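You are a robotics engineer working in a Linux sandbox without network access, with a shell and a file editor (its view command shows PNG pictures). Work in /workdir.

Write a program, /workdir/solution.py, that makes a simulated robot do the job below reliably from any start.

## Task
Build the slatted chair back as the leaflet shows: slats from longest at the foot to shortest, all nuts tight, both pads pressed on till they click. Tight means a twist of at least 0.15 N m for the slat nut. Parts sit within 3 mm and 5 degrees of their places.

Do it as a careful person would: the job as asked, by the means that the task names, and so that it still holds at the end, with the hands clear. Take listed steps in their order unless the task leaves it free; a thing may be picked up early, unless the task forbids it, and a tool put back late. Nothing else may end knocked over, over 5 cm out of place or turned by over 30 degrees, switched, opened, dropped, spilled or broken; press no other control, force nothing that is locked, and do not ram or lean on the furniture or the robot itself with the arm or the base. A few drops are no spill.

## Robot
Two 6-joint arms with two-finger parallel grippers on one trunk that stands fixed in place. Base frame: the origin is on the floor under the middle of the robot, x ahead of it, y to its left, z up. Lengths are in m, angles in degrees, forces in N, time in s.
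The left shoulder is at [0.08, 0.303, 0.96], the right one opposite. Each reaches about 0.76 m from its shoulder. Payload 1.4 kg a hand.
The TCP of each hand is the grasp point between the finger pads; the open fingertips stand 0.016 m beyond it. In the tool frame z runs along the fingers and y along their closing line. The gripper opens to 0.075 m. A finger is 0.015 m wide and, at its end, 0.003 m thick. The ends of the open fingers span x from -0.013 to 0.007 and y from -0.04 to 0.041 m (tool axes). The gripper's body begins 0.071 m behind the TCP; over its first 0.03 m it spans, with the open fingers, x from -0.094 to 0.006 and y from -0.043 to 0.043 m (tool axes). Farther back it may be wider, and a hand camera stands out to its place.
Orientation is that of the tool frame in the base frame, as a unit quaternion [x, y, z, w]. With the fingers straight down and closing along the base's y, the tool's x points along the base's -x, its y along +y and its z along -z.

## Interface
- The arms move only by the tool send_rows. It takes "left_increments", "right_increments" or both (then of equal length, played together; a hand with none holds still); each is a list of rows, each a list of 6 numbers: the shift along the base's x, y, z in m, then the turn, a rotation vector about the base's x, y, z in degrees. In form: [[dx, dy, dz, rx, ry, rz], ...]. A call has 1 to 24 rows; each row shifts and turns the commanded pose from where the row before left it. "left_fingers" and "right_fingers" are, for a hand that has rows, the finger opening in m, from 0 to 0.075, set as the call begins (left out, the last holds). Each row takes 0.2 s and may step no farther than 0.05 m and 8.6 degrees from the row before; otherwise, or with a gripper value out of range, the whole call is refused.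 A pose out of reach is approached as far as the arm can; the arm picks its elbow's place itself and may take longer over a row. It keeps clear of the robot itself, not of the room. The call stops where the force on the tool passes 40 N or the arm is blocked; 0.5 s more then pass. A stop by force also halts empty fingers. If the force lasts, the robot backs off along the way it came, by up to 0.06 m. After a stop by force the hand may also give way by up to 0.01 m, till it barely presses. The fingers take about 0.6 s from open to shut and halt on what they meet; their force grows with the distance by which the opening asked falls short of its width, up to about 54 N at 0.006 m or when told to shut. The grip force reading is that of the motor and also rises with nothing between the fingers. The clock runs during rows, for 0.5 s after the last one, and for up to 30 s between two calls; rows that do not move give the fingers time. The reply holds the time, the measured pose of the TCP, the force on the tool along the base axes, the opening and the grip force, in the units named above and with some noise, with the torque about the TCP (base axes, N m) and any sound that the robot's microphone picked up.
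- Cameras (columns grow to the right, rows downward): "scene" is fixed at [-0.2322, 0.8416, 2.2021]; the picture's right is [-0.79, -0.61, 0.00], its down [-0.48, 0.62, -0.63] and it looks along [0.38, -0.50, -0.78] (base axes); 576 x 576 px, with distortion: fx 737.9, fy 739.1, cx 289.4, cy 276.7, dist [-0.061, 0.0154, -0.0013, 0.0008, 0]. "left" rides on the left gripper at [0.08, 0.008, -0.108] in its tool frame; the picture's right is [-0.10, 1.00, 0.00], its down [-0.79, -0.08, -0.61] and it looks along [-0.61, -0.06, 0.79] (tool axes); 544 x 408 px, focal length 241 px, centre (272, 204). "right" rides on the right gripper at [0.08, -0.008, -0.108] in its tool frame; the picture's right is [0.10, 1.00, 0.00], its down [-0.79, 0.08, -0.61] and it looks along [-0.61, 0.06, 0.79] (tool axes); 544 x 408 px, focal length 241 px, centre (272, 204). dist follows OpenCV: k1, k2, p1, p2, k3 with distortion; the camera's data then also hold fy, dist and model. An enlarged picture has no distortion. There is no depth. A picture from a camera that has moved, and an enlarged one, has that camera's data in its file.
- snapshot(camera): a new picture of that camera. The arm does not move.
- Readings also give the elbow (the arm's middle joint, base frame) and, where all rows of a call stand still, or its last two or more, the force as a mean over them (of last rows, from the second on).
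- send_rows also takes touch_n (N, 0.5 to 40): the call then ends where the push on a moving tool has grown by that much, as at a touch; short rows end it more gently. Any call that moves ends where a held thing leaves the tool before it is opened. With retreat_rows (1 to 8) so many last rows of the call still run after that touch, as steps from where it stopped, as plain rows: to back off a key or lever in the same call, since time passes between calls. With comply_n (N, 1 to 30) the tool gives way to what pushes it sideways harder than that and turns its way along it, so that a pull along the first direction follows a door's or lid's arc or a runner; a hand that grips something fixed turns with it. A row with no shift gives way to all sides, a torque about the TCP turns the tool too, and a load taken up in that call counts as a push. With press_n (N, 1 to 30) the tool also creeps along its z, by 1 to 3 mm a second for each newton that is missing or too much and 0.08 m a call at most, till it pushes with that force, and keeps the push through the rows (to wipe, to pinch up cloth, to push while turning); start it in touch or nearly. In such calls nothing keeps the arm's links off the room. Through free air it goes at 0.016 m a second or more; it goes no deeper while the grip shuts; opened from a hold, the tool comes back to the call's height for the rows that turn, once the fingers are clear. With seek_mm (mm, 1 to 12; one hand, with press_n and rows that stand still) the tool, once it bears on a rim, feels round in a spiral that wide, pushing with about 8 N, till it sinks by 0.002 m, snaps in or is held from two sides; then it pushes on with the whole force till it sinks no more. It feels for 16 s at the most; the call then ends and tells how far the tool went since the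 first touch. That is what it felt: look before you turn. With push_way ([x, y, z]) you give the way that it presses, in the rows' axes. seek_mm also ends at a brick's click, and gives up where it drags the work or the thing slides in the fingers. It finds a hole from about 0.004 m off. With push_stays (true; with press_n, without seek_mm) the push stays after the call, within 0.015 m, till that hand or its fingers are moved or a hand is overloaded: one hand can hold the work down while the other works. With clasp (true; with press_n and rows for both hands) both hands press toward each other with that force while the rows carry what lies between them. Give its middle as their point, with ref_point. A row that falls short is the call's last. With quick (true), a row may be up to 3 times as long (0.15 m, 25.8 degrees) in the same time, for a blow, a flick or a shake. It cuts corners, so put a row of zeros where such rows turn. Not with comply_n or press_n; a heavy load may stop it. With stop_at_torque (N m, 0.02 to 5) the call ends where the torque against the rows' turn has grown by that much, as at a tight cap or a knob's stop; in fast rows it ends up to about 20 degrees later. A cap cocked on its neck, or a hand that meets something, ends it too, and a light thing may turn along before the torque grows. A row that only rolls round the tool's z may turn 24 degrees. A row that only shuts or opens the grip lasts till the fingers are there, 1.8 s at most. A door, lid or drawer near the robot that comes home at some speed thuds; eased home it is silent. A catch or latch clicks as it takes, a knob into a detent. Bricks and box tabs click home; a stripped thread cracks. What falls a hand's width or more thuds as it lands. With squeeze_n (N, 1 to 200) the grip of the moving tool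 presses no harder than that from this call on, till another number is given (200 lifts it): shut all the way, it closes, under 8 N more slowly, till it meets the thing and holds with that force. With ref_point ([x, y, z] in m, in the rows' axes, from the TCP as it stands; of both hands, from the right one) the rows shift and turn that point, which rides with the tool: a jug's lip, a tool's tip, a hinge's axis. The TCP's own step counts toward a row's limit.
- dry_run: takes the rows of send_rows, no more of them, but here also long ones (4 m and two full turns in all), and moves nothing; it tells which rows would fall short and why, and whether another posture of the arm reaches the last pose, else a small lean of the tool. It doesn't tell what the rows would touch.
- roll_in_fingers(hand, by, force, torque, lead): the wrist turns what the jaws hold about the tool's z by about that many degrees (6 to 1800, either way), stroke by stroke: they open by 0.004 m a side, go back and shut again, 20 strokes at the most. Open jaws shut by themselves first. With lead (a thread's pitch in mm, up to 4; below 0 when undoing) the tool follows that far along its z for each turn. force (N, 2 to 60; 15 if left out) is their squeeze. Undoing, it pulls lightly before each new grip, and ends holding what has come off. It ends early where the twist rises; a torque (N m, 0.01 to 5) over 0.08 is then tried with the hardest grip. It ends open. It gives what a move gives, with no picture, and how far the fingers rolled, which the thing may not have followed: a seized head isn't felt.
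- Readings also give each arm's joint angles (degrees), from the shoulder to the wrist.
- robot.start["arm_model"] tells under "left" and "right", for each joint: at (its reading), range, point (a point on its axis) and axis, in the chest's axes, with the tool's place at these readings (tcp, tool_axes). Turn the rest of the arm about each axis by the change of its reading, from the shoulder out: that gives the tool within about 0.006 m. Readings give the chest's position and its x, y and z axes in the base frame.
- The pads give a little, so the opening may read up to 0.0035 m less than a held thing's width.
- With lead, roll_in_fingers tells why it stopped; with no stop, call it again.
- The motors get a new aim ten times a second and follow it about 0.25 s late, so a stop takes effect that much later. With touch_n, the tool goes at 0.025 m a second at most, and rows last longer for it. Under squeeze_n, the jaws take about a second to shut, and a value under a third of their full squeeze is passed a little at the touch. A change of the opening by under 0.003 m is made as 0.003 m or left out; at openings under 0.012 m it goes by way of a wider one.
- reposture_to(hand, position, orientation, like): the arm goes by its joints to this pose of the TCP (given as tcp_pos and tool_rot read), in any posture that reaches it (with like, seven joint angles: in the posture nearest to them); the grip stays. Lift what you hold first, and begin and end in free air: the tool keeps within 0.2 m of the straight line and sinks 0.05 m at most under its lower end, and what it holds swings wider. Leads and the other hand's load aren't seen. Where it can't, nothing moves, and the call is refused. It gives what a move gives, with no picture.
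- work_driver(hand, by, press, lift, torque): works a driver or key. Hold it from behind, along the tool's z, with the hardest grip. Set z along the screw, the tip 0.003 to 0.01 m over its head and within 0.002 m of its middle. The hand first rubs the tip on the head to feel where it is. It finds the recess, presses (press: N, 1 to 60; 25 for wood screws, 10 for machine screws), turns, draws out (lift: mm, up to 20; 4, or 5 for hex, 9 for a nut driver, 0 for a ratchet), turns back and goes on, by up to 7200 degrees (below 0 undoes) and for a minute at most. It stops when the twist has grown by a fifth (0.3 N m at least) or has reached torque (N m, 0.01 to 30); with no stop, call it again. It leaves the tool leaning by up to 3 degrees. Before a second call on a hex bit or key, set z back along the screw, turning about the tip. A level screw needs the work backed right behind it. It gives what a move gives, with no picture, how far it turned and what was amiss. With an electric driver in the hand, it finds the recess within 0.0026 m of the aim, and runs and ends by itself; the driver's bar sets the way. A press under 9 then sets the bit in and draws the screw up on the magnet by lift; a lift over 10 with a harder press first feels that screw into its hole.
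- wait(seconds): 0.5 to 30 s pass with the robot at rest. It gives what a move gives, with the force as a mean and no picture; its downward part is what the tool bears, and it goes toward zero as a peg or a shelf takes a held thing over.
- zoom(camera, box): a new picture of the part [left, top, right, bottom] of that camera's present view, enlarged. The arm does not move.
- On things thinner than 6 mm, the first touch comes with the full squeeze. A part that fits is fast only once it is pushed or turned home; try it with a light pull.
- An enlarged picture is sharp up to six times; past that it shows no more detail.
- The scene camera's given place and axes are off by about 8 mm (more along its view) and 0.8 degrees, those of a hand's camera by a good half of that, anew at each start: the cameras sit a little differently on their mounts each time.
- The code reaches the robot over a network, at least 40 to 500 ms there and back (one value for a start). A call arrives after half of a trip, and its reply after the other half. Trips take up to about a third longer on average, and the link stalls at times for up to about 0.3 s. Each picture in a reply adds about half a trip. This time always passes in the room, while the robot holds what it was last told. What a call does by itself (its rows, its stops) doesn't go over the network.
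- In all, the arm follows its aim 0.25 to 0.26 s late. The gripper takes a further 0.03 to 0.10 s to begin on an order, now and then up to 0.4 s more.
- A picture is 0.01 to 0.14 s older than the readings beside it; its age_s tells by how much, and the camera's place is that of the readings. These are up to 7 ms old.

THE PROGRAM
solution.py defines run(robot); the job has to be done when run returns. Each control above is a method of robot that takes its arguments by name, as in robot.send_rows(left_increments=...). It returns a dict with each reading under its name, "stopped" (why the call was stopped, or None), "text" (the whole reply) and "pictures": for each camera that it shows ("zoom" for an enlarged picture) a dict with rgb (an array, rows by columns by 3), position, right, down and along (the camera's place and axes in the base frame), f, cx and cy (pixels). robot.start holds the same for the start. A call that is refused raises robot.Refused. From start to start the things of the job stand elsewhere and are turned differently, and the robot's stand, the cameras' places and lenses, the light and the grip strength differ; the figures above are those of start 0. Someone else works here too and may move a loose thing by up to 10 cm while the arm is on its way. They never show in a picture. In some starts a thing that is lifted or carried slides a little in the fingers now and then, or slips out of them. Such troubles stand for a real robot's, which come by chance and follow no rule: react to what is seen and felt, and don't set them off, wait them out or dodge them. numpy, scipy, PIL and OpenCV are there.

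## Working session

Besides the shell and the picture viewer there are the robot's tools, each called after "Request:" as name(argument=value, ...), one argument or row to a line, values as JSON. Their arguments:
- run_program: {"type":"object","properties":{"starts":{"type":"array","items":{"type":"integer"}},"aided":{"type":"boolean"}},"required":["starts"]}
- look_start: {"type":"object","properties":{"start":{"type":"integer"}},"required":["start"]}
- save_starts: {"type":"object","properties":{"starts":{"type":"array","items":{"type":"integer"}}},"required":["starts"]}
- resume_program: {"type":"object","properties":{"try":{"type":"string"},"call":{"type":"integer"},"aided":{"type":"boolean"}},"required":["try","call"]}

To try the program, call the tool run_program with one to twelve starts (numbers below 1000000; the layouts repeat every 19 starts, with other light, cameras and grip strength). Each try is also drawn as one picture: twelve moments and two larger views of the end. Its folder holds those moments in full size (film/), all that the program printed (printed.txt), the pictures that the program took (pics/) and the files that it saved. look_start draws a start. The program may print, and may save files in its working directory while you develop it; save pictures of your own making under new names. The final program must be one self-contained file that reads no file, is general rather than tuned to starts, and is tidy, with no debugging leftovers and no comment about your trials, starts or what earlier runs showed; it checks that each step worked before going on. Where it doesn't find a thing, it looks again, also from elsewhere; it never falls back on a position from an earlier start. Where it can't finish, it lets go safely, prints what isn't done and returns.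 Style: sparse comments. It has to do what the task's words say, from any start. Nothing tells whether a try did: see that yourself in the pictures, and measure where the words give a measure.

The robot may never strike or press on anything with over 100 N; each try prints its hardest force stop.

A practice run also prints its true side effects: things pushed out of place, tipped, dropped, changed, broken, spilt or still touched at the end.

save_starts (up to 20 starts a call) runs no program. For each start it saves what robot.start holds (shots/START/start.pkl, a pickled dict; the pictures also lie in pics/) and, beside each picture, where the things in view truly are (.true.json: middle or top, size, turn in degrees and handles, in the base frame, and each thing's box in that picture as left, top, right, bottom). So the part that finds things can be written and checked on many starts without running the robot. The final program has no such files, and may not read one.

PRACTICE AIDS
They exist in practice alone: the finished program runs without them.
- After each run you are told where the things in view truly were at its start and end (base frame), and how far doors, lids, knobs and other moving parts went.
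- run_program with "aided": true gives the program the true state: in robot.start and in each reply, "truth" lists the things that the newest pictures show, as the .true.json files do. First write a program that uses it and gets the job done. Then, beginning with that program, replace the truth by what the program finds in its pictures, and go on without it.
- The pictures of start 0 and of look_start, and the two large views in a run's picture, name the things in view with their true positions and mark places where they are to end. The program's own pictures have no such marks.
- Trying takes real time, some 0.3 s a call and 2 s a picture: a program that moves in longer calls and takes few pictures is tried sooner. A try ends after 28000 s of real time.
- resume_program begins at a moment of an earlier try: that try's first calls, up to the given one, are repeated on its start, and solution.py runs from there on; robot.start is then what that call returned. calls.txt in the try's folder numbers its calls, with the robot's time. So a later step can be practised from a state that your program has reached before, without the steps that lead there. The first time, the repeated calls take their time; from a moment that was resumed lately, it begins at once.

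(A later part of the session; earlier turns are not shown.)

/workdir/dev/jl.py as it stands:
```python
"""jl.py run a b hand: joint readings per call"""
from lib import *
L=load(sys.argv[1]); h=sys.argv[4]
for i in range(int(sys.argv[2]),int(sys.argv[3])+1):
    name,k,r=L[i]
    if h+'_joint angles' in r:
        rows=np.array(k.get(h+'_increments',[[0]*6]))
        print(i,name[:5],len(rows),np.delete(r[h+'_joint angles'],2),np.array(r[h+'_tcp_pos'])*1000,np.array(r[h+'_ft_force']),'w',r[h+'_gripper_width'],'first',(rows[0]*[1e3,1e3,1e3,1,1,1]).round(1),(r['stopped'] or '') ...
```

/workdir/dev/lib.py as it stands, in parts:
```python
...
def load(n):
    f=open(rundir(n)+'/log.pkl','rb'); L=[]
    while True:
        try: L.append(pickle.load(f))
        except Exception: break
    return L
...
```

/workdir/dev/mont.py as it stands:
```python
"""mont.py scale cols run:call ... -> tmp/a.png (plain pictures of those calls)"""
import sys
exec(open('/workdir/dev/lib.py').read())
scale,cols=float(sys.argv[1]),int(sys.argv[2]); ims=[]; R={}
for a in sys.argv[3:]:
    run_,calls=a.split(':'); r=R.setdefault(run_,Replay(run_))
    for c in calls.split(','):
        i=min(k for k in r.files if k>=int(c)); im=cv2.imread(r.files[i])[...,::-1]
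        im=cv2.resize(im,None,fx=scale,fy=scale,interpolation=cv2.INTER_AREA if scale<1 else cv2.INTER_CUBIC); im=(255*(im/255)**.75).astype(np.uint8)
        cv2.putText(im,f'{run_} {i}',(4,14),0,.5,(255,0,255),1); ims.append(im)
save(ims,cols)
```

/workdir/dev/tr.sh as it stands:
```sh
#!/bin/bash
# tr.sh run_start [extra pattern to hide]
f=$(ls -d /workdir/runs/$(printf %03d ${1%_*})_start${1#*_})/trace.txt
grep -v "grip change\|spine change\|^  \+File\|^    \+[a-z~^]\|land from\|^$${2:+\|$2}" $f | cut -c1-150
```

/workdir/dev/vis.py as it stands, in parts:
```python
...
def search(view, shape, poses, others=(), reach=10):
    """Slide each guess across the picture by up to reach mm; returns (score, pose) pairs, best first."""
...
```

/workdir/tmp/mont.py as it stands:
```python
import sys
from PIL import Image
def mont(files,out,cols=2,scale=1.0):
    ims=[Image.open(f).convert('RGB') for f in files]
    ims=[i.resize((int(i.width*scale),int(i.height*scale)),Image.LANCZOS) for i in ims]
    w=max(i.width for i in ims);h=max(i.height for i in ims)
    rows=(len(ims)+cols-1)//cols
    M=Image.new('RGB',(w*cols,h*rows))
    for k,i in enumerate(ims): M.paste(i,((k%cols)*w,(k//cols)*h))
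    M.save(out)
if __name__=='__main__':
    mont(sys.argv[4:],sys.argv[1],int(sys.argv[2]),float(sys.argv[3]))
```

```bash
cd /workdir && dev/tr.sh 35_0 | awk '/===== extra long/{f=1} f' | head -120
```

```text
 220  445.3 ===== extra long slat
 222  451.2 look left [412.75 220.8 ] from [280.28 240.39 908.47] yaw 0.3 slope 19.0
 223  451.2 recognise extra long slat none at [440.22 345.36 743.69] yaw 0.0 slope 0.0 best 0.44
 224  451.2 recognise extra long slat none at [447.96 304.66 743.69] yaw 17.0 slope 0.0 best 0.32
 226  461.3 look left [440.22 345.36] from [437.92 334.92 914.39] yaw -90.5 slope 0.2
 227  461.3 recognise extra long slat none at [382.92 307.14 763.69] yaw 163.0 slope 0.0 best 0.32
 229  468.3 look left [418.07 128.26] from [414.8  128.81 963.4 ] yaw -90.0 slope 0.4
 230  468.3 recognise extra long slat 0.71 n 1169 [417.25 129.18 765.84] yaw -0.6 slope 1.1 moved [-0.75 -1.82  2.15  1.07 -0.18 -0.59]
 230  468.3 plan [417.25 129.18 765.84] yaw -0.6 slope 1.1 cost 0.7 ('left', 'tool yaw -1 tilt 0 lean 1')
 233  476.2 recognise extra long slat 0.75 n 609 [417.74 125.63 765.2 ] yaw -0.9 slope 0.1 moved [ 0.49 -3.55 -0.64 -1.08  0.29 -0.26]
 233  476.2 plan [417.74 125.63 765.2 ] yaw -0.9 slope 0.1 cost 0.5 ('left', 'tool yaw -1 tilt 0 lean -0')
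 235  481.7 pushed: miss [ 1.81 -0.52  0.81 -0.08 -0.19  0.08] force [-0.34 -0.25  0.66]
 236  483.2 grasp left miss [ 1.73 -0.63  0.71 -0.17 -0.15  0.09] width 39.300000000000004
 239  485.5 insert left
 243  494.0 sight: part at [-3.46  0.33 37.29 -0.24  0.35]
 246  501.6 pushed: miss [-0.79  1.7  -3.06  0.56  0.19  0.08] force [-0.6   0.44 -0.73]
 248  501.6 sight: part at [0.31 3.82 1.15 0.68 0.01]
 250  507.2 pushed: miss [ 2.32  1.83  0.32  0.33 -0.26  0.32] force [ 1.78 -1.38 -1.62]
 252  507.2 sight: part at [ 1.86  1.77  6.    0.49 -0.12]
 259  519.1 landed    [-0.58  0.47 -1.59  0.31  0.8   0.14] pulses 6 [-0.95  0.77 -0.66]
 260  521.5 pushed: miss [0.69 0.66 2.01 0.07 0.24 0.16] force [ 0.31 -0.54  0.93]
 262  521.5 sight: part at [ 0.81  0.49 -6.08 -0.12 -0.04]
 263  525.0 pushed: miss [ 0.82  0.47  3.68 -0.14 -0.07  0.19] force [ 0.51 -0.3   3.85]
 268  531.6 recognise extra long slat 0.69 n 568 [336.74 -18.69 772.55] yaw -1.1 slope 0.4 moved [ 0.55  0.45  1.19  0.25 -0.28  0.12]
 268  531.6 sits True [ 0.93  0.42  0.68  0.25 -0.28  0.12]
 268  531.6 ===== long slat
 270  537.0 look left [412.75 220.8 ] from [281.35 237.6  915.93] yaw 0.0 slope 20.3
 271  537.0 recognise long slat none at [439.16 266.8  743.69] yaw 0.0 slope 0.0 best 0.73
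 272  537.0 recognise long slat 0.71 n 497 [420.52 335.77 765.97] yaw -1.0 slope 0.1 moved [ 3.68  1.28 -3.72  0.06 -0.04 -1.  ]
 272  537.0 plan [420.52 335.77 765.97] yaw -1.0 slope 0.1 cost 1.0 ('left', 'tool yaw -1 tilt 8 lean 0')
 275  544.5 recognise long slat 0.80 n 310 [421.54 337.03 765.77] yaw -0.8 slope 0.1 moved [ 1.03  1.26 -0.2   0.01  0.04  0.18]
 275  544.5 plan [421.54 337.03 765.77] yaw -0.8 slope 0.1 cost 0.9 ('left', 'tool yaw -1 tilt 8 lean 0')
 277  550.1 pushed: miss [-2.33 -0.77 -0.57 -0.12  0.51 -0.05] force [-0.03 -0.18  0.56]
 279  553.2 landed    [ 0.34  0.09 -0.04  0.02 -0.22  0.01] pulses 1 [ 0.6  -0.02 -1.31]
 280  555.2 grasp left miss [ 0.43  0.12  0.05  0.03 -0.24  0.02] width 39.300000000000004
 283  557.5 insert left
 286  563.8 sight: part at [ 0.58  0.23 33.11  0.29 -0.6 ]
 289  571.4 pushed: miss [-0.33  0.88 -2.8   0.25  0.2   0.01] force [ 0.28  0.22 -0.01]
 291  571.4 sight: part at [0.56 2.09 1.67 0.93 0.14]
 296  580.2 landed    [-0.2   0.34 -2.75  0.53  0.64  0.06] pulses 4 [-0.47  0.36 -0.16]
 297  582.7 pushed: miss [ 0.69  0.09  3.18 -0.09  0.12  0.12] force [ 2.17 -2.9   1.8 ]
 299  582.7 sight: part at [ 1.54  0.22 -7.24 -1.25  0.33]
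 300  586.2 pushed: miss [ 1.54  0.78  2.43 -0.52  0.04  0.33] force [-2.65  3.52  0.25]
 305  592.9 recognise long slat 0.86 n 179 [335.55 -98.4  771.97] yaw -0.9 slope 0.2 moved [ 1.56  0.26  0.18 -0.06 -0.16  0.46]
 305  592.9 sits True [ 1.08  0.29  0.81 -0.06 -0.16  0.46]
 305  592.9 ===== medium slat
 307  598.9 look left [412.75 220.8 ] from [277.63 238.06 913.76] yaw -0.2 slope 19.7
 308  598.9 recognise medium slat 0.76 n 403 [418.83 265.19 765.55] yaw -0.9 slope 0.3 moved [ 4.95 -2.23 -4.14  0.14  0.25 -0.91]
 308  598.9 plan [418.83 265.19 765.55] yaw -0.9 slope 0.3 cost 4.2 ('left', 'tool yaw -1 tilt -16 lean 0')
 311  605.7 recognise medium slat 0.82 n 264 [419.01 266.66 766.63] yaw -0.7 slope 0.2 moved [ 0.17  1.47  1.07 -0.1  -0.08  0.17]
 311  605.7 plan [419.01 266.66 766.63] yaw -0.7 slope 0.2 cost 4.0 ('left', 'tool yaw -1 tilt -16 lean 0')
 313  611.2 pushed: miss [-0.51 -0.48  0.84  0.02  0.24 -0.09] force [-0.07 -0.19  0.98]
 314  613.3 grasp left miss [-0.48 -0.39  0.44  0.02  0.19 -0.07] width 39.300000000000004
 317  615.6 insert left
 321  625.8 sight: part at [ 3.14  2.79 36.73 -1.55  0.42]
 324  633.1 pushed: miss [ 0.83  1.88 -1.83  0.15  0.46  0.25] force [0.29 0.08 0.04]
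 326  633.1 sight: part at [0.78 1.98 1.68 0.03 0.53]
 333  644.6 landed    [-0.31  0.56 -1.6   0.08  0.16  0.5 ] pulses 6 [-0.95  1.75 -0.03]
 334  646.9 pushed: miss [-0.31  0.33  2.77 -0.03  0.09  0.32] force [-0.54  0.56  1.25]
 336  646.9 sight: part at [-0.5   0.24 -6.1  -0.11  2.02]
 337  650.8 pushed: miss [ 0.55 -0.28  3.92 -0.31 -0.25 -0.  ] force [-1.78  4.22  0.18]
 343  662.6 recognise medium slat 0.77 n 219 [ 332.21 -180.46  773.27] yaw -1.5 slope 0.5 moved [ 1.03 -0.69  0.78  0.21 -0.23 -0.35]
 343  662.6 sits True [ 0.96 -0.62  0.9   0.21 -0.23 -0.35]
 343  662.6 ===== short slat
 345  669.2 look left [412.75 220.8 ] from [283.94 236.87 917.41] yaw -0.0 slope 21.2
 346  669.2 recognise short slat none at [424.59 190.81 757.69] yaw -3.0 slope 0.0 best 0.74
 348  676.8 look left [424.59 190.81] from [423.14 182.61 914.97] yaw -89.5 slope 0.6
 349  676.8 recognise short slat 0.81 n 413 [417.74 196.61 764.89] yaw -0.7 slope 0.6 moved [-0.26  0.61  1.2   0.59  0.04 -0.75]
 349  676.8 plan [417.74 196.61 764.89] yaw -0.7 slope 0.6 cost 7.8 ('left', 'tool yaw -1 tilt 0 lean 1')
 352  684.1 recognise short slat 0.84 n 296 [419.05 196.14 765.25] yaw -0.9 slope 0.1 moved [ 1.32 -0.47  0.36 -0.56  0.01 -0.15]
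 352  684.1 plan [419.05 196.14 765.25] yaw -0.9 slope 0.1 cost 7.7 ('left', 'tool yaw -1 tilt 0 lean 0')
 354  689.8 pushed: miss [ 0.67 -0.23  0.86  0.01 -0.18  0.05] force [ 0.2  -0.05  0.51]
 355  691.4 grasp left miss [ 0.75 -0.69  0.64 -0.11 -0.2   0.03] width 39.1
 358  693.7 relay left [-161.    0.   10.] yaw 90.0 slope 0.0
 361  698.6 sight: part at [  7.01 309.94  36.04   0.17   0.11]
 363  704.2 pushed: miss [-1.95 -0.67  1.64  0.19  0.28 -0.44] force [-0.26 -0.2   1.59]
 365  708.5 plan [335.73  54.5  753.6 ] yaw -1.7 slope 0.5 cost 1.4 ('right', 'tool yaw -2 tilt 0 lean 0')
 370  721.1 recognise short slat 0.85 n 254 [335.28  55.15 753.81] yaw -1.9 slope 0.1 moved [-0.44  0.65  0.21 -0.46 -0.18 -0.28]
 370  721.1 plan [335.28  55.15 753.81] yaw -1.9 slope 0.1 cost 5.3 ('right', 'tool yaw -2 tilt 0 lean -0')
 372  727.1 pushed: miss [ 1.65  0.57  3.84  0.16 -0.24 -0.19] force [ 0.13 -0.36  0.82]
 373  729.0 landed    [ 1.85  0.46  3.73  0.19 -0.27 -0.23] pulses 0 [0.48 0.09 0.8 ]
 375  732.1 grasp right miss [ 1.01 -0.29  1.33 -0.07 -0.04 -0.24] width 39.1
 378  734.6 insert right
 381  740.1 sight: part at [ 1.66 -0.96 28.36 -0.54 -1.06]
 384  747.6 pushed: miss [ 1.26 -0.16  0.04 -0.07 -0.37 -0.07] force [-0.04 -0.15  0.22]
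 386  747.6 sight: part at [ 2.15  0.38  4.75 -0.41 -0.51]
 388  752.9 landed    [ 1.35  0.13  1.27 -0.46 -0.13 -0.09] pulses 1 [-1.1  -0.56  3.78]
 389  755.4 pushed: miss [ 1.87 -0.23  9.1  -0.22 -0.24  0.48] force [ 0.25 -0.33  7.49]
 391  755.4 sight: part at [ 1.74  0.5   0.87 -0.23  0.09]
 393  761.3 pushed: miss [ 0.58  0.65  0.71 -0.03 -0.37  0.15] force [-0.19  0.07  0.48]
 395  761.3 sight: part at [ 0.84  0.98  3.55  0.02 -0.05]
 399  769.0 landed    [-0.67  0.23 -1.6  -0.27  0.64  0.06] pulses 3 [-1.02  0.3   0.18]
 400  771.3 pushed: miss [ 0.5   0.34  2.38 -0.11  0.18  0.08] force [0.12 0.21 2.14]
 402  771.3 sight: part at [ 1.14  0.28 -6.67 -0.09  0.57]
 403  774.8 pushed: miss [ 1.3   0.34  4.1  -0.02 -0.08  0.38] force [2.12 0.34 2.14]
 408  781.4 recognise short slat 0.81 n 246 [ 327.35 -258.65  772.85] yaw -1.1 slope 0.2 moved [ 0.07  0.24  1.37 -0.09 -0.32  0.28]
 408  781.4 sits True [ 0.69  0.28  0.52 -0.09 -0.32  0.28]
 408  781.4 ===== nut 1
 410  786.8 look right [ 412.75 -439.2 ] from [ 287.63 -449.44  961.45] yaw -1.7 slope 21.2
 411  786.8 recognise nut 0.81 n 332 [ 470.88 -542.88  758.11] yaw 43.7 slope 0.2 moved [-3.12  1.12  2.42 -0.17 -0.12 43.73]
 411  786.8 plan [ 470.88 -542.88  758.11] yaw 43.7 slope 0.2 cost 0.5 ('right', 'tool yaw 44 tilt 0 lean -0')
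 414  792.6 recognise nut 0.79 n 314 [ 467.94 -541.91  759.65] yaw 44.0 slope 0.1 moved [-2.94  0.97  1.54  0.23  0.12  0.29]
 414  792.6 plan [ 467.94 -541.91  759.65] yaw 44.0 slope 0.1 cost 0.3 ('right', 'tool yaw 44 tilt 0 lean 0')
 416  798.5 pushed: miss [ 3.35 -1.56  6.01 -0.06 -0.36 -0.15] force [ 0.15 -0.07  0.91]
 417  800.6 landed    [ 4.77 -2.24  7.04 -0.11 -0.5  -0.14] pulses 0 [0.08 0.02 0.65]
 419  804.1 grasp right miss [ 0.74 -0.26 -4.84  0.51  0.8  -0.13] width 25.1
 422  806.6 put down right slope 0
 424  813.0 look right [ 350. -320.] from [ 255.36 -337.33  916.24] yaw -1.3 slope 22.2
 427  821.6 pushed: miss [1.13 0.74 6.44 0.02 0.22 0.04] force [0.29 0.74 4.88]
 429  825.8    at [ 320.9  -498.96]
 431  829.2 look right [ 320.9  -498.96] from [ 206.62 -498.14  965.48] yaw -1.5 slope 21.5
 432  829.2 recognise nut 0.74 n 344 [ 474.16 -414.59  756.96] yaw 44.5 slope 0.3 moved [-1.84 -0.59  1.27 -0.18 -0.24 44.54]
 432  829.2 plan [ 474.16 -414.59  756.96] yaw 44.5 slope 0.3 cost 0.5 ('right', 'tool yaw -0 tilt 0 lean -0')
 435  839.3 recognise nut 0.78 n 314 [ 469.52 -415.    758.84] yaw 43.6 slope 0.2 moved [-4.64 -0.41  1.88 -0.03  0.11 -0.93]
 435  839.3 plan [ 469.52 -415.    758.84] yaw 43.6 slope 0.2 cost 0.0 ('right', 'tool yaw -1 tilt 0 lean -0')
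 437  845.0 pushed: miss [ 3.34  0.56  3.32 -0.15 -0.44  0.23] force [ 0.24 -0.14  0.91]
 439  848.5 landed    [ 1.58 -0.36  4.56 -0.6   0.17  0.2 ] pulses 1 [-1.63  0.47  0.83]
 441  851.9 grasp right miss [-1.43  0.3  -3.15 -0.35  1.17  0.18] width 25.1
 444  854.2 insert right
 447  860.4 sight: part at [-3.76  1.   23.61  2.28  0.94]
```

```bash
cd /workdir && cat > dev/tt.py <<'E'
"""tt.py run word [a b]: prints changes of the true places of the things whose name has word"""
from lib import *
L=load(sys.argv[1]); last={}; a,b=(int(sys.argv[3]),int(sys.argv[4])) if len(sys.argv)>3 else (0,10**9)
for i,(name,k,r) in enumerate(L):
    for t in r.get('truth',[]) if a<=i<=b else []:
        if sys.argv[2] in t['name']:
            c=np.r_[np.array(t['centre'])*1000,t['yaw'],np.array(t['size'])*1000]; o=last.get(t['name'])
            if o is None or np.abs(c-o)[:4].max()>1.5: print(i,t['name'],c.round(0),{k:v for k,v in t.items() if k not in('name','centre','yaw','size','box','boxes')}); last[t['name']]=c
E
python3 dev/tt.py 35_0 slat 200 620 | cut -c1-170 | head -70; dev/tr.sh 35_0 | awk '$1>=444' | head -40
```

```text
200 extra long slat [431. 128. 778. -90.  40. 320.  33.] {'tilt': 0, 'foot_top_z': [0.761, 0.794]}
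200 long slat [431. 338. 774. -90.  40. 284.  27.] {'tilt': 0, 'foot_top_z': [0.761, 0.788]}
200 medium slat [431. 268. 772. -90.  40. 248.  21.] {'tilt': 0, 'foot_top_z': [0.761, 0.782]}
200 short slat [431. 198. 769. -90.  40. 212.  17.] {'tilt': 0, 'foot_top_z': [0.761, 0.778]}
200 slat nut [ 494. -346.  762.  -90.   26.   26.   14.] {'tilt': 0, 'foot_top_z': [0.755, 0.769]}
200 slat nut [ 494. -410.  762.  -90.   26.   26.   14.] {'tilt': 0, 'foot_top_z': [0.755, 0.769]}
200 slat nut [ 494. -474.  762.  -90.   26.   26.   14.] {'tilt': 0, 'foot_top_z': [0.755, 0.769]}
200 slat nut [ 494. -538.  762.  -90.   26.   26.   14.] {'tilt': 0, 'foot_top_z': [0.755, 0.769]}
201 slat nut [ 494. -346.  762.  -90.   26.   26.   14.] {'tilt': 0, 'foot_top_z': [0.755, 0.769]}
201 slat nut [ 494. -410.  762.  -90.   26.   26.   14.] {'tilt': 0, 'foot_top_z': [0.755, 0.769]}
201 slat nut [ 494. -474.  762.  -90.   26.   26.   14.] {'tilt': 0, 'foot_top_z': [0.755, 0.769]}
201 slat nut [ 494. -538.  762.  -90.   26.   26.   14.] {'tilt': 0, 'foot_top_z': [0.755, 0.769]}
202 slat nut [ 494. -346.  762.  -90.   26.   26.   14.] {'tilt': 0, 'foot_top_z': [0.755, 0.769]}
202 slat nut [ 494. -410.  762.  -90.   26.   26.   14.] {'tilt': 0, 'foot_top_z': [0.755, 0.769]}
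202 slat nut [ 494. -474.  762.  -90.   26.   26.   14.] {'tilt': 0, 'foot_top_z': [0.755, 0.769]}
202 slat nut [ 494. -538.  762.  -90.   26.   26.   14.] {'tilt': 0, 'foot_top_z': [0.755, 0.769]}
203 slat nut [ 494. -346.  762.  -90.   26.   26.   14.] {'tilt': 0, 'foot_top_z': [0.755, 0.769]}
203 slat nut [ 494. -410.  762.  -90.   26.   26.   14.] {'tilt': 0, 'foot_top_z': [0.755, 0.769]}
203 slat nut [ 494. -474.  762.  -90.   26.   26.   14.] {'tilt': 0, 'foot_top_z': [0.755, 0.769]}
203 slat nut [ 494. -538.  762.  -90.   26.   26.   14.] {'tilt': 0, 'foot_top_z': [0.755, 0.769]}
204 slat nut [ 494. -346.  762.  -90.   26.   26.   14.] {'tilt': 0, 'foot_top_z': [0.755, 0.769]}
204 slat nut [ 494. -410.  762.  -90.   26.   26.   14.] {'tilt': 0, 'foot_top_z': [0.755, 0.769]}
204 slat nut [ 494. -474.  762.  -90.   26.   26.   14.] {'tilt': 0, 'foot_top_z': [0.755, 0.769]}
204 slat nut [ 494. -538.  762.  -90.   26.   26.   14.] {'tilt': 0, 'foot_top_z': [0.755, 0.769]}
205 slat nut [ 494. -346.  762.  -90.   26.   26.   14.] {'tilt': 0, 'foot_top_z': [0.755, 0.769]}
205 slat nut [ 494. -410.  762.  -90.   26.   26.   14.] {'tilt': 0, 'foot_top_z': [0.755, 0.769]}
205 slat nut [ 494. -474.  762.  -90.   26.   26.   14.] {'tilt': 0, 'foot_top_z': [0.755, 0.769]}
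205 slat nut [ 494. -538.  762.  -90.   26.   26.   14.] {'tilt': 0, 'foot_top_z': [0.755, 0.769]}
206 slat nut [ 494. -346.  762.  -90.   26.   26.   14.] {'tilt': 0, 'foot_top_z': [0.755, 0.769]}
206 slat nut [ 494. -410.  762.  -90.   26.   26.   14.] {'tilt': 0, 'foot_top_z': [0.755, 0.769]}
206 slat nut [ 494. -474.  762.  -90.   26.   26.   14.] {'tilt': 0, 'foot_top_z': [0.755, 0.769]}
206 slat nut [ 494. -538.  762.  -90.   26.   26.   14.] {'tilt': 0, 'foot_top_z': [0.755, 0.769]}
207 slat nut [ 494. -346.  762.  -90.   26.   26.   14.] {'tilt': 0, 'foot_top_z': [0.755, 0.769]}
207 slat nut [ 494. -410.  762.  -90.   26.   26.   14.] {'tilt': 0, 'foot_top_z': [0.755, 0.769]}
207 slat nut [ 494. -474.  762.  -90.   26.   26.   14.] {'tilt': 0, 'foot_top_z': [0.755, 0.769]}
207 slat nut [ 494. -538.  762.  -90.   26.   26.   14.] {'tilt': 0, 'foot_top_z': [0.755, 0.769]}
208 slat nut [ 494. -346.  762.  -90.   26.   26.   14.] {'tilt': 0, 'foot_top_z': [0.755, 0.769]}
208 slat nut [ 494. -410.  762.  -90.   26.   26.   14.] {'tilt': 0, 'foot_top_z': [0.755, 0.769]}
208 slat nut [ 494. -474.  762.  -90.   26.   26.   14.] {'tilt': 0, 'foot_top_z': [0.755, 0.769]}
208 slat nut [ 494. -538.  762.  -90.   26.   26.   14.] {'tilt': 0, 'foot_top_z': [0.755, 0.769]}
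209 slat nut [ 494. -346.  762.  -90.   26.   26.   14.] {'tilt': 0, 'foot_top_z': [0.755, 0.769]}
209 slat nut [ 494. -410.  762.  -90.   26.   26.   14.] {'tilt': 0, 'foot_top_z': [0.755, 0.769]}
209 slat nut [ 494. -474.  762.  -90.   26.   26.   14.] {'tilt': 0, 'foot_top_z': [0.755, 0.769]}
209 slat nut [ 494. -538.  762.  -90.   26.   26.   14.] {'tilt': 0, 'foot_top_z': [0.755, 0.769]}
210 slat nut [ 494. -346.  762.  -90.   26.   26.   14.] {'tilt': 0, 'foot_top_z': [0.755, 0.769]}
210 slat nut [ 494. -410.  762.  -90.   26.   26.   14.] {'tilt': 0, 'foot_top_z': [0.755, 0.769]}
210 slat nut [ 494. -474.  762.  -90.   26.   26.   14.] {'tilt': 0, 'foot_top_z': [0.755, 0.769]}
210 slat nut [ 494. -538.  762.  -90.   26.   26.   14.] {'tilt': 0, 'foot_top_z': [0.755, 0.769]}
211 slat nut [ 494. -346.  762.  -90.   26.   26.   14.] {'tilt': 0, 'foot_top_z': [0.755, 0.769]}
211 slat nut [ 494. -410.  762.  -90.   26.   26.   14.] {'tilt': 0, 'foot_top_z': [0.755, 0.769]}
211 slat nut [ 494. -474.  762.  -90.   26.   26.   14.] {'tilt': 0, 'foot_top_z': [0.755, 0.769]}
211 slat nut [ 494. -538.  762.  -90.   26.   26.   14.] {'tilt': 0, 'foot_top_z': [0.755, 0.769]}
212 slat nut [ 494. -346.  762.  -90.   26.   26.   14.] {'tilt': 0, 'foot_top_z': [0.755, 0.769]}
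212 slat nut [ 494. -410.  762.  -90.   26.   26.   14.] {'tilt': 0, 'foot_top_z': [0.755, 0.769]}
212 slat nut [ 494. -474.  762.  -90.   26.   26.   14.] {'tilt': 0, 'foot_top_z': [0.755, 0.769]}
212 slat nut [ 494. -538.  762.  -90.   26.   26.   14.] {'tilt': 0, 'foot_top_z': [0.755, 0.769]}
213 slat nut [ 494. -346.  762.  -90.   26.   26.   14.] {'tilt': 0, 'foot_top_z': [0.755, 0.769]}
213 slat nut [ 494. -410.  762.  -90.   26.   26.   14.] {'tilt': 0, 'foot_top_z': [0.755, 0.769]}
213 slat nut [ 494. -474.  762.  -90.   26.   26.   14.] {'tilt': 0, 'foot_top_z': [0.755, 0.769]}
213 slat nut [ 494. -538.  762.  -90.   26.   26.   14.] {'tilt': 0, 'foot_top_z': [0.755, 0.769]}
214 slat nut [ 494. -346.  762.  -90.   26.   26.   14.] {'tilt': 0, 'foot_top_z': [0.755, 0.769]}
214 slat nut [ 494. -410.  762.  -90.   26.   26.   14.] {'tilt': 0, 'foot_top_z': [0.755, 0.769]}
214 slat nut [ 494. -474.  762.  -90.   26.   26.   14.] {'tilt': 0, 'foot_top_z': [0.755, 0.769]}
214 slat nut [ 494. -538.  762.  -90.   26.   26.   14.] {'tilt': 0, 'foot_top_z': [0.755, 0.769]}
215 slat nut [ 494. -346.  762.  -90.   26.   26.   14.] {'tilt': 0, 'foot_top_z': [0.755, 0.769]}
215 slat nut [ 494. -410.  762.  -90.   26.   26.   14.] {'tilt': 0, 'foot_top_z': [0.755, 0.769]}
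215 slat nut [ 494. -474.  762.  -90.   26.   26.   14.] {'tilt': 0, 'foot_top_z': [0.755, 0.769]}
215 slat nut [ 494. -538.  762.  -90.   26.   26.   14.] {'tilt': 0, 'foot_top_z': [0.755, 0.769]}
216 slat nut [ 494. -346.  762.  -90.   26.   26.   14.] {'tilt': 0, 'foot_top_z': [0.755, 0.769]}
216 slat nut [ 494. -410.  762.  -90.   26.   26.   14.] {'tilt': 0, 'foot_top_z': [0.755, 0.769]}
 444  854.2 insert right
 447  860.4 sight: part at [-3.76  1.   23.61  2.28  0.94]
 450  868.2 pushed: miss [ 1.62 -0.62  2.07  0.35 -0.31  0.03] force [-0.19 -0.25  0.67]
 452  868.2 sight: part at [ 3.08 -2.26  5.35  0.22 -1.34]
 457  877.2 landed    [-0.21 -0.27 -0.52  1.19  1.11 -0.7 ] pulses 4 [-0.6  -0.39  0.38]
 458  879.6 pushed: miss [ 0.21  0.54  6.47  0.93  0.55 -0.35] force [-0.41 -0.13  3.51]
 460  879.6 sight: part at [ 0.24  0.61 -2.41 -1.65  1.45]
 462  885.2 pushed: miss [ 1.18 -0.54  1.13  0.21 -0.19 -0.2 ] force [-1.13 -1.68  0.29]
 464  885.2 sight: part at [ 1.11 -0.44  4.85  0.28 -0.25]
 468  893.1 landed    [ 0.02  0.19  1.1   0.67  0.36 -0.76] pulses 3 [ 0.11 -0.47  1.74]
 469  895.4 pushed: miss [ 0.12  0.71  6.4   0.54  0.29 -0.22] force [-0.34  0.06  3.69]
 471  895.4 sight: part at [ 0.34  1.13 -2.43  1.09 -0.78]
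 473  901.1 pushed: miss [ 1.36 -0.47  0.87  0.27 -0.14 -0.  ] force [-1.31 -1.72  0.09]
 475  901.1 sight: part at [ 1.23 -0.76  4.77  0.35 -0.21]
 479  909.0 landed    [ 0.68  0.64  1.8   0.87  0.29 -0.35] pulses 3 [-0.71 -0.76  2.69]
 480  911.3 pushed: miss [ 0.94  2.17  7.69  0.76  0.18 -0.19] force [0.16 1.11 5.94]
 482  911.3 sight: part at [ 0.89  2.59 -0.67  1.7  -0.21]
 484  917.0 pushed: miss [ 1.36 -0.17  2.69  0.02 -0.27 -0.07] force [ 0.07 -0.19  0.85]
 486  917.0 sight: part at [ 1.68 -0.06  6.19  0.72  0.96]
 496  932.9 landed    [-0.18  0.28  1.13  0.45  1.78 -0.41] pulses 9 [-0.67 -1.04  1.92]
 497  935.4 pushed: miss [ 0.42  0.41  6.53  0.73  0.5  -0.12] force [1.63 1.56 3.  ]
 499  935.4 sight: part at [-0.33  0.96 -2.82  1.41 -1.03]
 501  941.0 pushed: miss [ 1.61  0.17  2.93  0.18 -0.36 -0.09] force [0.26 0.1  1.08]
 503  941.0 sight: part at [ 2.27 -0.15  7.31 -0.38 -0.34]
 506  947.8 landed    [-0.01  0.17  1.37  0.46  0.3  -0.72] pulses 2 [-1.31 -1.22  2.  ]
 507  950.1 pushed: miss [ 0.63  1.71  7.75  0.5   0.2  -0.57] force [1.27 2.12 7.52]
 509  950.1 sight: part at [ 0.37  2.03 -0.83 -1.11  0.73]
 511  955.8 pushed: miss [ 1.84  0.86  2.14  0.23 -0.3  -0.18] force [ 0.25 -0.03  0.39]
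 513  955.8 sight: part at [ 2.08  0.59  6.01 -0.38 -0.19]
 519  966.3 landed    [ 0.38  0.6   1.95  0.35  0.27 -0.52] pulses 5 [-0.23 -0.35  0.67]
 520  968.8 pushed: miss [ 0.77  1.61  7.85  0.46 -0.11 -0.29] force [0.77 2.23 8.28]
 522  968.8 sight: part at [ 0.57  2.58 -0.34  0.26 -1.08]
 524  974.5 pushed: miss [ 1.44  0.98  2.25  0.26 -0.35  0.03] force [-0.27  0.02  0.85]
 526  974.5 sight: part at [1.53 1.14 5.52 0.27 0.46]
 528  979.7 landed    [-0.06  0.5   0.19 -0.02  0.2   0.45] pulses 1 [-0.75 -0.71  0.83]
 529  982.1 pushed: miss [ 0.35  0.93  5.29  0.27 -0.11  0.13] force [0.76 1.06 5.52]
 531  982.1 sight: part at [ 0.2   1.23 -3.59  0.28 -0.58]
 536  993.1 recognise nut 0.79 n 318 [335.53 -19.47 787.44] yaw -94.4 slope 6.0 moved [ 0.56  0.46  1.85  5.85 -0.86 -2.76]
 536  993.1 sits True [ 1.24  0.48  7.    5.85 -0.86 -2.76]
 541 1007.5 pushed: miss [-0.23  0.43  0.48  0.21 -0.29  0.14] force [-0.26  0.03  0.86]Traceback (most recent call last):
  File "/workdir/dev/tt.py", line 8, in <module>
    if o is None or np.abs(c-o)[:4].max()>1.5: print(i,t['name'],c.round(0),{k:v for k,v in t.items() if k not in('name','centre','yaw','size','box','boxes')}); last[t['name']]=c
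                                               ~~~~~^^^^^^^^^^^^^^^^^^^^^^^^^^^^^^^^^^^^^^^^^^^^^^^^^^^^^^^^^^^^^^^^^^^^^^^^^^^^^^^^^^^^^^^^^^^^^^^^^^^^^^^^^^^
BrokenPipeError: [Errno 32] Broken pipe
```

```bash
cd /workdir && cat > dev/tt.py <<'E'
"""tt.py run regex [a b]: prints new true places of the things whose name matches"""
from lib import *
L=load(sys.argv[1]); seen={}; a,b=(int(sys.argv[3]),int(sys.argv[4])) if len(sys.argv)>3 else (0,10**9)
for i,(name,k,r) in enumerate(L[:b+1]):
    for t in r.get('truth',[]):
        if re.search(sys.argv[2],t['name']):
            c=np.r_[np.array(t['centre'])*1000,t['yaw']*(t['name']!='slat nut'),t['tilt']]; old=seen.setdefault(t['name'],[])
            if all(np.abs(c-o).max()>1.5 for o in old):
                old.append(c)
                if i>=a: print(i,t['name'],c.round(0).astype(int),t['foot_top_z'])
E
python3 dev/tt.py 35_0 'long slat|spine' 200 620 2>&1| cut -c1-170 | head -50
```

```text
236 extra long slat [431 126 778 -90   0] [0.761, 0.794]
237 extra long slat [433 126 828 -90   0] [0.811, 0.845]
241 extra long slat [347 -17 828 -91   0] [0.81, 0.846]
244 extra long slat [349 -17 808 -90   0] [0.79, 0.825]
245 extra long slat [352 -17 803 -90   0] [0.785, 0.82]
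246 extra long slat [351 -14 792 -90   1] [0.775, 0.81]
249 extra long slat [352 -15 799 -90   1] [0.781, 0.817]
250 extra long slat [353 -16 797 -90   0] [0.78, 0.814]
253 extra long slat [353 -19 797 -90   0] [0.78, 0.814]
257 extra long slat [353 -21 797 -90   1] [0.78, 0.814]
259 extra long slat [351 -18 789 -90   1] [0.77, 0.808]
260 extra long slat [352 -18 785 -90   0] [0.767, 0.802]
281 long slat [432 337 828 -90   0] [0.814, 0.843]
284 long slat [350 -98 821 -90   1] [0.806, 0.836]
287 long slat [349 -97 805 -91   1] [0.791, 0.819]
288 long slat [348 -96 797 -91   1] [0.782, 0.812]
289 long slat [351 -96 790 -90   1] [0.775, 0.804]
292 long slat [350 -99 790 -90   1] [0.774, 0.805]
294 long slat [352 -99 790 -90   1] [0.775, 0.804]
296 long slat [350 -98 784 -90   1] [0.769, 0.8]
297 long slat [350 -98 781 -90   1] [0.767, 0.796]
379 extra long slat [351 -28 788 -83  17] [0.762, 0.813]
458 extra long slat [352 -28 788 -83  15] [0.767, 0.81]
497 extra long slat [350 -28 789 -84  14] [0.758, 0.82]
529 extra long slat [350 -26 790 -84   8] [0.762, 0.819]
532 extra long slat [349 -26 790 -85  10] [0.759, 0.822]
542 extra long slat [350 -28 789 -98  12] [0.768, 0.811]
555 extra long slat [ 349  -28  790 -100   12] [0.761, 0.819]
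557 extra long slat [ 349  -27  790 -103   10] [0.762, 0.819]
558 extra long slat [ 349  -27  791 -106    9] [0.762, 0.819]
559 extra long slat [ 348  -27  791 -110    9] [0.762, 0.82]
560 extra long slat [ 347  -26  791 -115    9] [0.762, 0.82]
561 extra long slat [ 346  -26  791 -120    9] [0.763, 0.819]
562 extra long slat [ 346  -25  791 -125    8] [0.764, 0.818]
563 extra long slat [ 345  -25  791 -129    8] [0.765, 0.817]
564 extra long slat [ 344  -24  791 -135    8] [0.765, 0.817]
565 extra long slat [ 343  -22  791 -152    6] [0.768, 0.815]
566 extra long slat [ 343  -21  792 -158    4] [0.771, 0.812]
567 extra long slat [ 344  -21  792 -158    2] [0.773, 0.812]
568 extra long slat [ 344  -21  792 -158    0] [0.775, 0.808]
570 extra long slat [ 341  -21  792 -158    0] [0.775, 0.808]
572 backrest spine [ 339 -108  764  -87    0] [0.74, 0.789]
572 extra long slat [ 327  -22  792 -155    1] [0.774, 0.81]
572 long slat [339 -99 781 -87   0] [0.768, 0.795]
573 extra long slat [ 327  -22  792 -155    3] [0.771, 0.812]
```

```bash
cd /workdir && python3 dev/tt.py 35_0 'slat$|spine' 355 385 2>&1| cut -c1-170 | head -30; python3 dev/jl.py 35_0 365 380 right | cut -c1-190; python3 dev/mont.py 0.8 3 35_0:360,369,376,380,385,390
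```

```text
355 short slat [431 196 769 -90   0] [0.761, 0.778]
356 short slat [435 195 820 -90   1] [0.81, 0.829]
359 short slat [352  52 818 -90   0] [0.809, 0.827]
362 short slat [350  54 769 -91   0] [0.76, 0.777]
363 short slat [350  55 759 -91   0] [0.75, 0.767]
376 short slat [347  53 810 -91   1] [0.801, 0.82]
379 extra long slat [351 -28 788 -83  17] [0.762, 0.813]
379 short slat [ 351 -259  811  -91    1] [0.801, 0.82]
382 short slat [ 350 -259  802  -91    1] [0.792, 0.811]
383 short slat [ 350 -258  795  -90    1] [0.786, 0.804]
384 short slat [ 351 -258  787  -90    1] [0.779, 0.796]
365 send_ 1 [-55.4  26.4  96.2  54.9  93.6  -6.3] [ 242.1 -590.9  873.2] [0.3 0.6 0.6] w 0.075 first [0. 0. 0. 0. 0. 0.] 
366 send_ 1 [-55.4  26.5  96.2  54.9  93.6  -6.3] [ 242.1 -590.8  873.2] [-0.3  0.2  0.6] w 0.075 first [0. 0. 0. 0. 0. 0.] 
367 send_ 15 [ 13.   10.3 125.3  42.   92.1  34.7] [ 304.7 -223.8  844.4] [-1.2 -1.6 -0.3] w 0.056 first [ 4.7  1.1  3.9 -0.9 -1.4 -0.1] 
368 send_ 14 [48.4 52.8 61.7 62.2 91.4 49. ] [345.7  65.8 830.1] [-2.2 -2.7  0. ] w 0.056 first [ 7.7 35.8 -2.   0.3 -0.1  2.7] 
371 send_ 6 [48.6 56.8 63.2 57.5 92.2 49.5] [347.3  66.5 791.5] [ 0.5 -0.4  0.1] w 0.056 first [ 0.2 -3.5 -2.6 -0.3 -1.  -0.1] 
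372 send_ 7 [48.6 58.9 63.8 54.4 92.  49.5] [348.4  69.7 771.9] [ 0.6 -0.8  1.7] w 0.056 first [-2.2  0.3  1.5  0.6  0.8  0.6] 
373 send_ 5 [48.6 58.9 63.9 54.3 92.  49.5] [349.1  69.2 771.8] [0.3 0.  0.8] w 0.056 first [ 4.  -0.1  5.8 -0.1 -0.6 -0.7] 
374 send_ 3 [48.6 59.1 63.9 54.3 92.1 49.6] [348.5  68.8 769.7] [ 1.2 -0.4  0.4] w 0.056 first [-1.1 -1.3 -3.8 -0.4  0.3  0. ] 
375 send_ 2 [48.6 59.2 63.9 54.4 92.1 49.6] [348.   68.6 769.3] [-1.4 -2.1  2.6] w 0.0391 first [0. 0. 0. 0. 0. 0.] 
376 send_ 8 [48.4 54.9 59.5 63.8 92.1 49.4] [347.5  64.2 822.9] [-0.9 -0.4 -2.6] w 0.0391 first [ 6.8  5.2 20.9  1.7 -1.6  0.2] 
379 send_ 16 [  8.6  23.2 114.2  40.6  92.9   9.3] [ 356.2 -256.3  821.4] [ 2.  -0.1 -1.5] w 0.0391 first [ 0.6 -3.8 -8.4 -0.8 -0.1 -0.1] 
```

View /workdir/tmp/a.png

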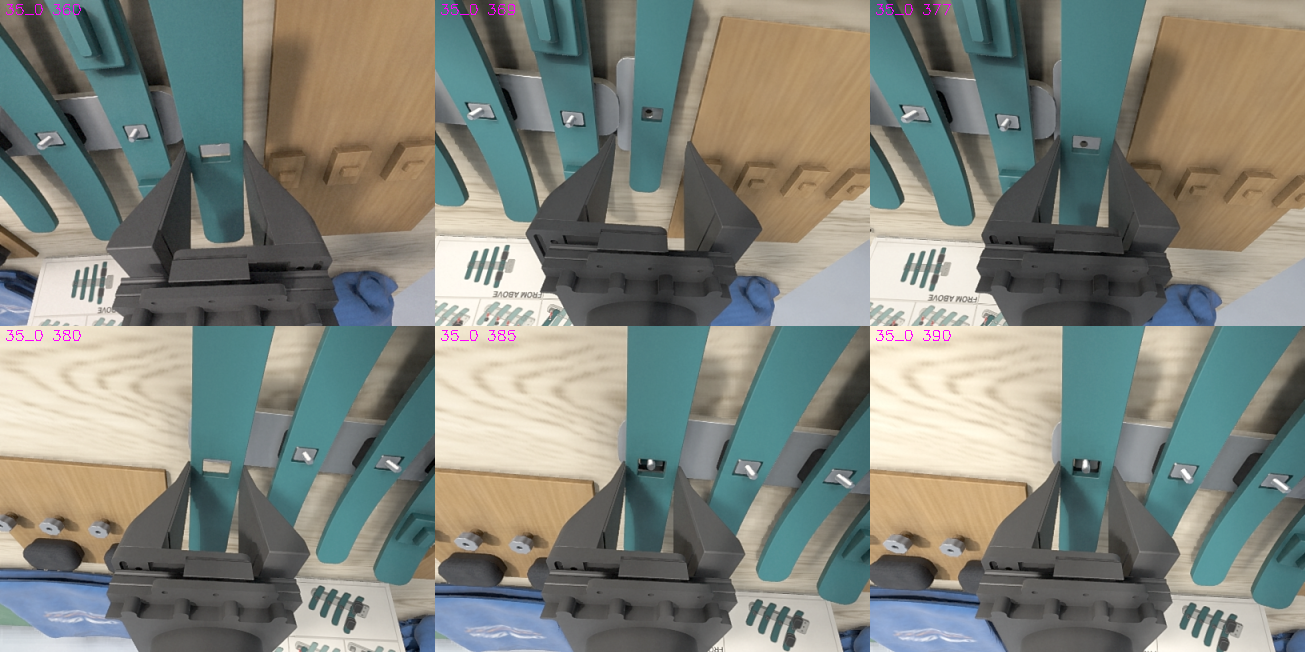

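```bash
cd /workdir && dev/tr.sh 35_3 'sight:\|pushed\|landed' | awk '/===== long slat/{f=1} f' | head -75; python3 dev/tt.py 35_3 'slat$' 250 2000 2>&1| cut -c1-100 | head -60
```

```text
 376  642.5 ===== long slat
 378  647.3 look left [468.79 264.95] from [302.34 268.   961.01] yaw -0.4 slope 20.3
 379  647.3 recognise long slat 0.74 n 489 [465.34 380.66 761.79] yaw 0.5 slope 0.5 moved [ 5.76  1.01 -4.66  0.33  0.41  0.52]
 379  647.3 plan [465.34 380.66 761.79] yaw 0.5 slope 0.5 cost 0.7 ('left', 'tool yaw 1 tilt 0 lean 0')
 382  653.3 recognise long slat 0.82 n 297 [464.1  381.84 762.05] yaw 0.6 slope 0.2 moved [-1.24  1.18  0.25 -0.24 -0.24  0.12]
 382  653.3 plan [464.1  381.84 762.05] yaw 0.6 slope 0.2 cost 0.6 ('left', 'tool yaw 1 tilt 0 lean 0')
 385  659.9 grasp left miss [-0.17  1.6   0.85 -0.13  0.21  0.21] width 39.4
 388  662.1 insert left
 412  694.2 landed    [ 0.49  0.22 -0.43  0.62  0.13 -0.17] pulses 7 [-0.41  0.15 -0.08]
 421  705.0 recognise long slat 0.83 n 192 [335.74 -55.85 768.33] yaw 0.4 slope 0.3 moved [ 0.85  0.18  0.41 -0.03 -0.34  0.27]
 421  705.0 sits True [ 0.74  0.19  0.56 -0.03 -0.34  0.27]
 421  705.0 ===== medium slat
 423  710.2 look left [468.79 264.95] from [302.32 267.72 962.51] yaw -0.0 slope 20.7
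 424  710.2 recognise medium slat 0.78 n 422 [464.66 309.76 762.4 ] yaw 0.6 slope 0.8 moved [-1.34  0.76  1.95  0.27  0.74  0.59]
 424  710.2 plan [464.66 309.76 762.4 ] yaw 0.6 slope 0.8 cost 2.5 ('left', 'tool yaw 1 tilt 15 lean 0')
 427  715.7 recognise medium slat 0.78 n 282 [465.46 311.49 762.08] yaw 0.6 slope 0.4 moved [ 0.81  1.74 -0.33 -0.23 -0.33 -0.  ]
 427  715.7 plan [465.46 311.49 762.08] yaw 0.6 slope 0.4 cost 2.0 ('left', 'tool yaw 1 tilt 15 lean 0')
 430  722.4 grasp left miss [-0.62 -0.2   0.38 -0.12 -0.01  0.15] width 39.4
 431  722.4    ! ['stopped in row 7 (left hand): the held thing left the tool; the commanded pose is now the measured one']
 431  724.2 TROUBLE in go : the medium slat slipped out of the left hand
 431  724.2 recover
 435  728.5 ===== medium slat
 437  731.7 look left [462.76 311.36] from [299.27 306.55 963.56] yaw -0.1 slope 21.0
 439  738.1 look left [398.79 384.95] from [ 287.89  349.12 1007.24] yaw 89.6 slope 7.6
 440  738.1 recognise medium slat 0.71 n 430 [473.16 282.42 757.06] yaw 2.2 slope 21.2 moved [ 4.16  5.53 -3.39 21.2   0.96  1.15]
 440  738.1 plan [473.16 282.42 757.06] yaw 2.2 slope 21.2 cost 7.7 ('left', 'tool yaw -0 tilt 14 lean 18')
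 443  745.6 recognise medium slat 0.76 n 343 [472.87 281.27 756.71] yaw 2.2 slope 21.2 moved [-0.29 -1.15 -0.35 -0.08  0.11  0.07]
 443  745.6 plan [472.87 281.27 756.71] yaw 2.2 slope 21.2 cost 8.0 ('left', 'tool yaw -0 tilt 14 lean 18')
 456  765.9 landed    [-1.26  3.12 26.14  1.53  1.35 -0.5 ] pulses 10 [-3.04 -0.64 12.36]
 456  765.9 TROUBLE in grasp : the fingers do not get down beside the medium slat
 456  765.9 recover
 459  770.7 ===== medium slat
 461  774.1 look left [472.87 281.27] from [307.68 281.66 962.52] yaw -0.2 slope 20.7
 462  774.1 recognise medium slat 0.73 n 400 [472.66 280.93 756.58] yaw 1.6 slope 21.2 moved [ 3.86  0.24 -3.87 21.15  1.62 -1.34]
 462  774.1 plan [472.66 280.93 756.58] yaw 1.6 slope 21.2 cost 7.6 ('left', 'tool yaw -1 tilt 14 lean 18')
 465  779.7 recognise medium slat 0.74 n 354 [472.82 281.25 756.64] yaw 1.9 slope 20.9 moved [ 0.16  0.32  0.06 -0.26 -0.27  0.2 ]
 465  779.7 plan [472.82 281.25 756.64] yaw 1.9 slope 20.9 cost 8.6 ('left', 'tool yaw -2 tilt 20 lean 18')
 478  800.3 landed    [10.57 -2.74 25.29  0.31 -2.64 -0.43] pulses 10 [-4.45 -0.1  12.2 ]
 478  800.3 TROUBLE in grasp : the fingers do not get down beside the medium slat
 478  800.3 recover
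 481  805.3 ===== medium slat
 483  808.7 look left [472.82 281.25] from [305.66 279.81 959.5 ] yaw -0.1 slope 20.7
 485  815.0 look left [490.39 240.15] from [442.88 240.2  909.63] yaw -89.3 slope 0.2
 486  815.0 recognise medium slat 0.79 n 412 [471.75 281.79 757.67] yaw 1.5 slope 22.6 moved [-0.54  1.84  3.22 22.56  1.1  -1.46]
 486  815.0 plan [471.75 281.79 757.67] yaw 1.5 slope 22.6 cost 9.0 ('left', 'tool yaw -2 tilt 20 lean 18')
 489  822.1 recognise medium slat 0.77 n 362 [473.01 280.73 756.2 ] yaw 1.5 slope 21.0 moved [ 1.26 -1.06 -1.47 -1.61  0.23  0.05]
 489  822.1 plan [473.01 280.73 756.2 ] yaw 1.5 slope 21.0 cost 9.6 ('left', 'tool yaw -1 tilt 14 lean 18')
 502  841.5 landed    [-0.96  1.72 19.73 -0.05  0.68 -0.03] pulses 10 [-3.19 -0.36 10.34]
 502  841.5 TROUBLE in grasp : the fingers do not get down beside the medium slat
 502  841.5 recover
 505  846.4 ===== medium slat
 507  849.7 look left [473.01 280.73] from [307.76 280.26 962.73] yaw -0.0 slope 20.8
 508  849.7 recognise medium slat 0.74 n 401 [474.11 280.62 755.95] yaw 1.1 slope 20.7 moved [ 5.31  0.1  -4.5  20.67  1.09 -1.9 ]
 508  849.7 plan [474.11 280.62 755.95] yaw 1.1 slope 20.7 cost 8.5 ('left', 'tool yaw -2 tilt 20 lean 18')
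 511  855.4 recognise medium slat 0.78 n 358 [473.41 280.75 756.52] yaw 1.1 slope 20.5 moved [-0.71  0.13  0.57 -0.17  0.07  0.06]
 511  855.4 plan [473.41 280.75 756.52] yaw 1.1 slope 20.5 cost 9.2 ('left', 'tool yaw -2 tilt 20 lean 18')
 524  875.0 landed    [-1.87  0.7  21.49  1.81  0.9  -0.98] pulses 10 [-4.21 -0.12 11.54]
 524  875.0 TROUBLE in grasp : the fingers do not get down beside the medium slat
 524  875.0 recover
 527  879.8 ===== medium slat
 529  883.2 look left [473.41 280.75] from [307.27 280.38 962.79] yaw -0.6 slope 20.8
 530  883.2 recognise medium slat 0.75 n 401 [473.83 280.62 756.02] yaw 0.7 slope 20.6 moved [ 8.03  0.26 -4.44 20.54  1.03 -2.31]
 530  883.2 plan [473.83 280.62 756.02] yaw 0.7 slope 20.6 cost 8.3 ('left', 'tool yaw -3 tilt 20 lean 18')
 533  888.9 recognise medium slat 0.78 n 354 [472.8  280.5  757.05] yaw 0.7 slope 20.2 moved [-1.04 -0.12  1.03 -0.4   0.04  0.05]
 533  888.9 plan [472.8  280.5  757.05] yaw 0.7 slope 20.2 cost 7.7 ('left', 'tool yaw -2 tilt 14 lean 18')
 543  905.6 landed    [ 8.46 -1.48 24.61 -0.01 -1.54 -0.83] pulses 7 [-4.07 -0.53 12.14]
 543  905.6 TROUBLE in grasp : the fingers do not get down beside the medium slat
 543  905.6 recover
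 546  910.6 ===== medium slat
 548  914.0 look left [472.8 280.5] from [306.99 284.99 964.12] yaw 0.0 slope 20.6
 550  920.0 look left [398.79 204.95] from [ 280.02  244.86 1009.82] yaw -89.8 slope 8.0
 551  920.0 recognise medium slat 0.70 n 421 [472.73 280.3  757.04] yaw 0.6 slope 21.4 moved [ 3.72  3.62 -3.41 21.38  1.25 -2.39]
 551  920.0 plan [472.73 280.3  757.04] yaw 0.6 slope 21.4 cost 8.2 ('left', 'tool yaw -2 tilt 14 lean 18')
 554  926.8 recognise medium slat 0.78 n 353 [473.94 280.16 755.94] yaw 0.5 slope 19.7 moved [ 1.21 -0.15 -1.1  -1.71 -0.38 -0.09]
 554  926.8 plan [473.94 280.16 755.94] yaw 0.5 slope 19.7 cost 8.8 ('left', 'tool yaw -2 tilt 14 lean 18')
335 extra long slat [465 164 778 -88   1] [0.759, 0.797]
353 extra long slat [465 164 829 -88   0] [0.812, 0.846]
356 extra long slat [321  17 823 -91   1] [0.804, 0.841]
359 extra long slat [327  18 807 -91   1] [0.789, 0.824]
360 extra long slat [331  21 800 -91   1] [0.783, 0.817]
361 extra long slat [331  21 793 -90   0] [0.776, 0.81]
364 extra long slat [332  18 793 -90   1] [0.775, 0.81]
367 extra long slat [331  19 786 -90   0] [0.768, 0.804]
386 long slat [467 375 825 -90   0] [0.811, 0.839]
389 long slat [327 -65 825 -91   1] [0.81, 0.841]
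392 long slat [329 -61 800 -91   1] [0.786, 0.813]
393 long slat [333 -61 798 -90   1] [0.783, 0.814]
394 long slat [332 -59 789 -90   1] [0.774, 0.804]
397 long slat [327 -60 792 -91   1] [0.776, 0.808]
398 long slat [327 -59 789 -91   1] [0.773, 0.805]
401 long slat [329 -62 797 -91   1] [0.781, 0.812]
405 long slat [332 -63 790 -91   1] [0.775, 0.804]
410 long slat [330 -61 790 -91   1] [0.776, 0.804]
412 long slat [331 -62 787 -91   0] [0.774, 0.801]
413 long slat [330 -61 782 -91   1] [0.768, 0.795]
431 medium slat [473 270 767 -88  22] [0.748, 0.785]
431 short slat [466 233 769 -84   0] [0.761, 0.778]
491 short slat [468 232 769 -91   0] [0.761, 0.778]
515 medium slat [473 269 766 -90  21] [0.749, 0.783]
```

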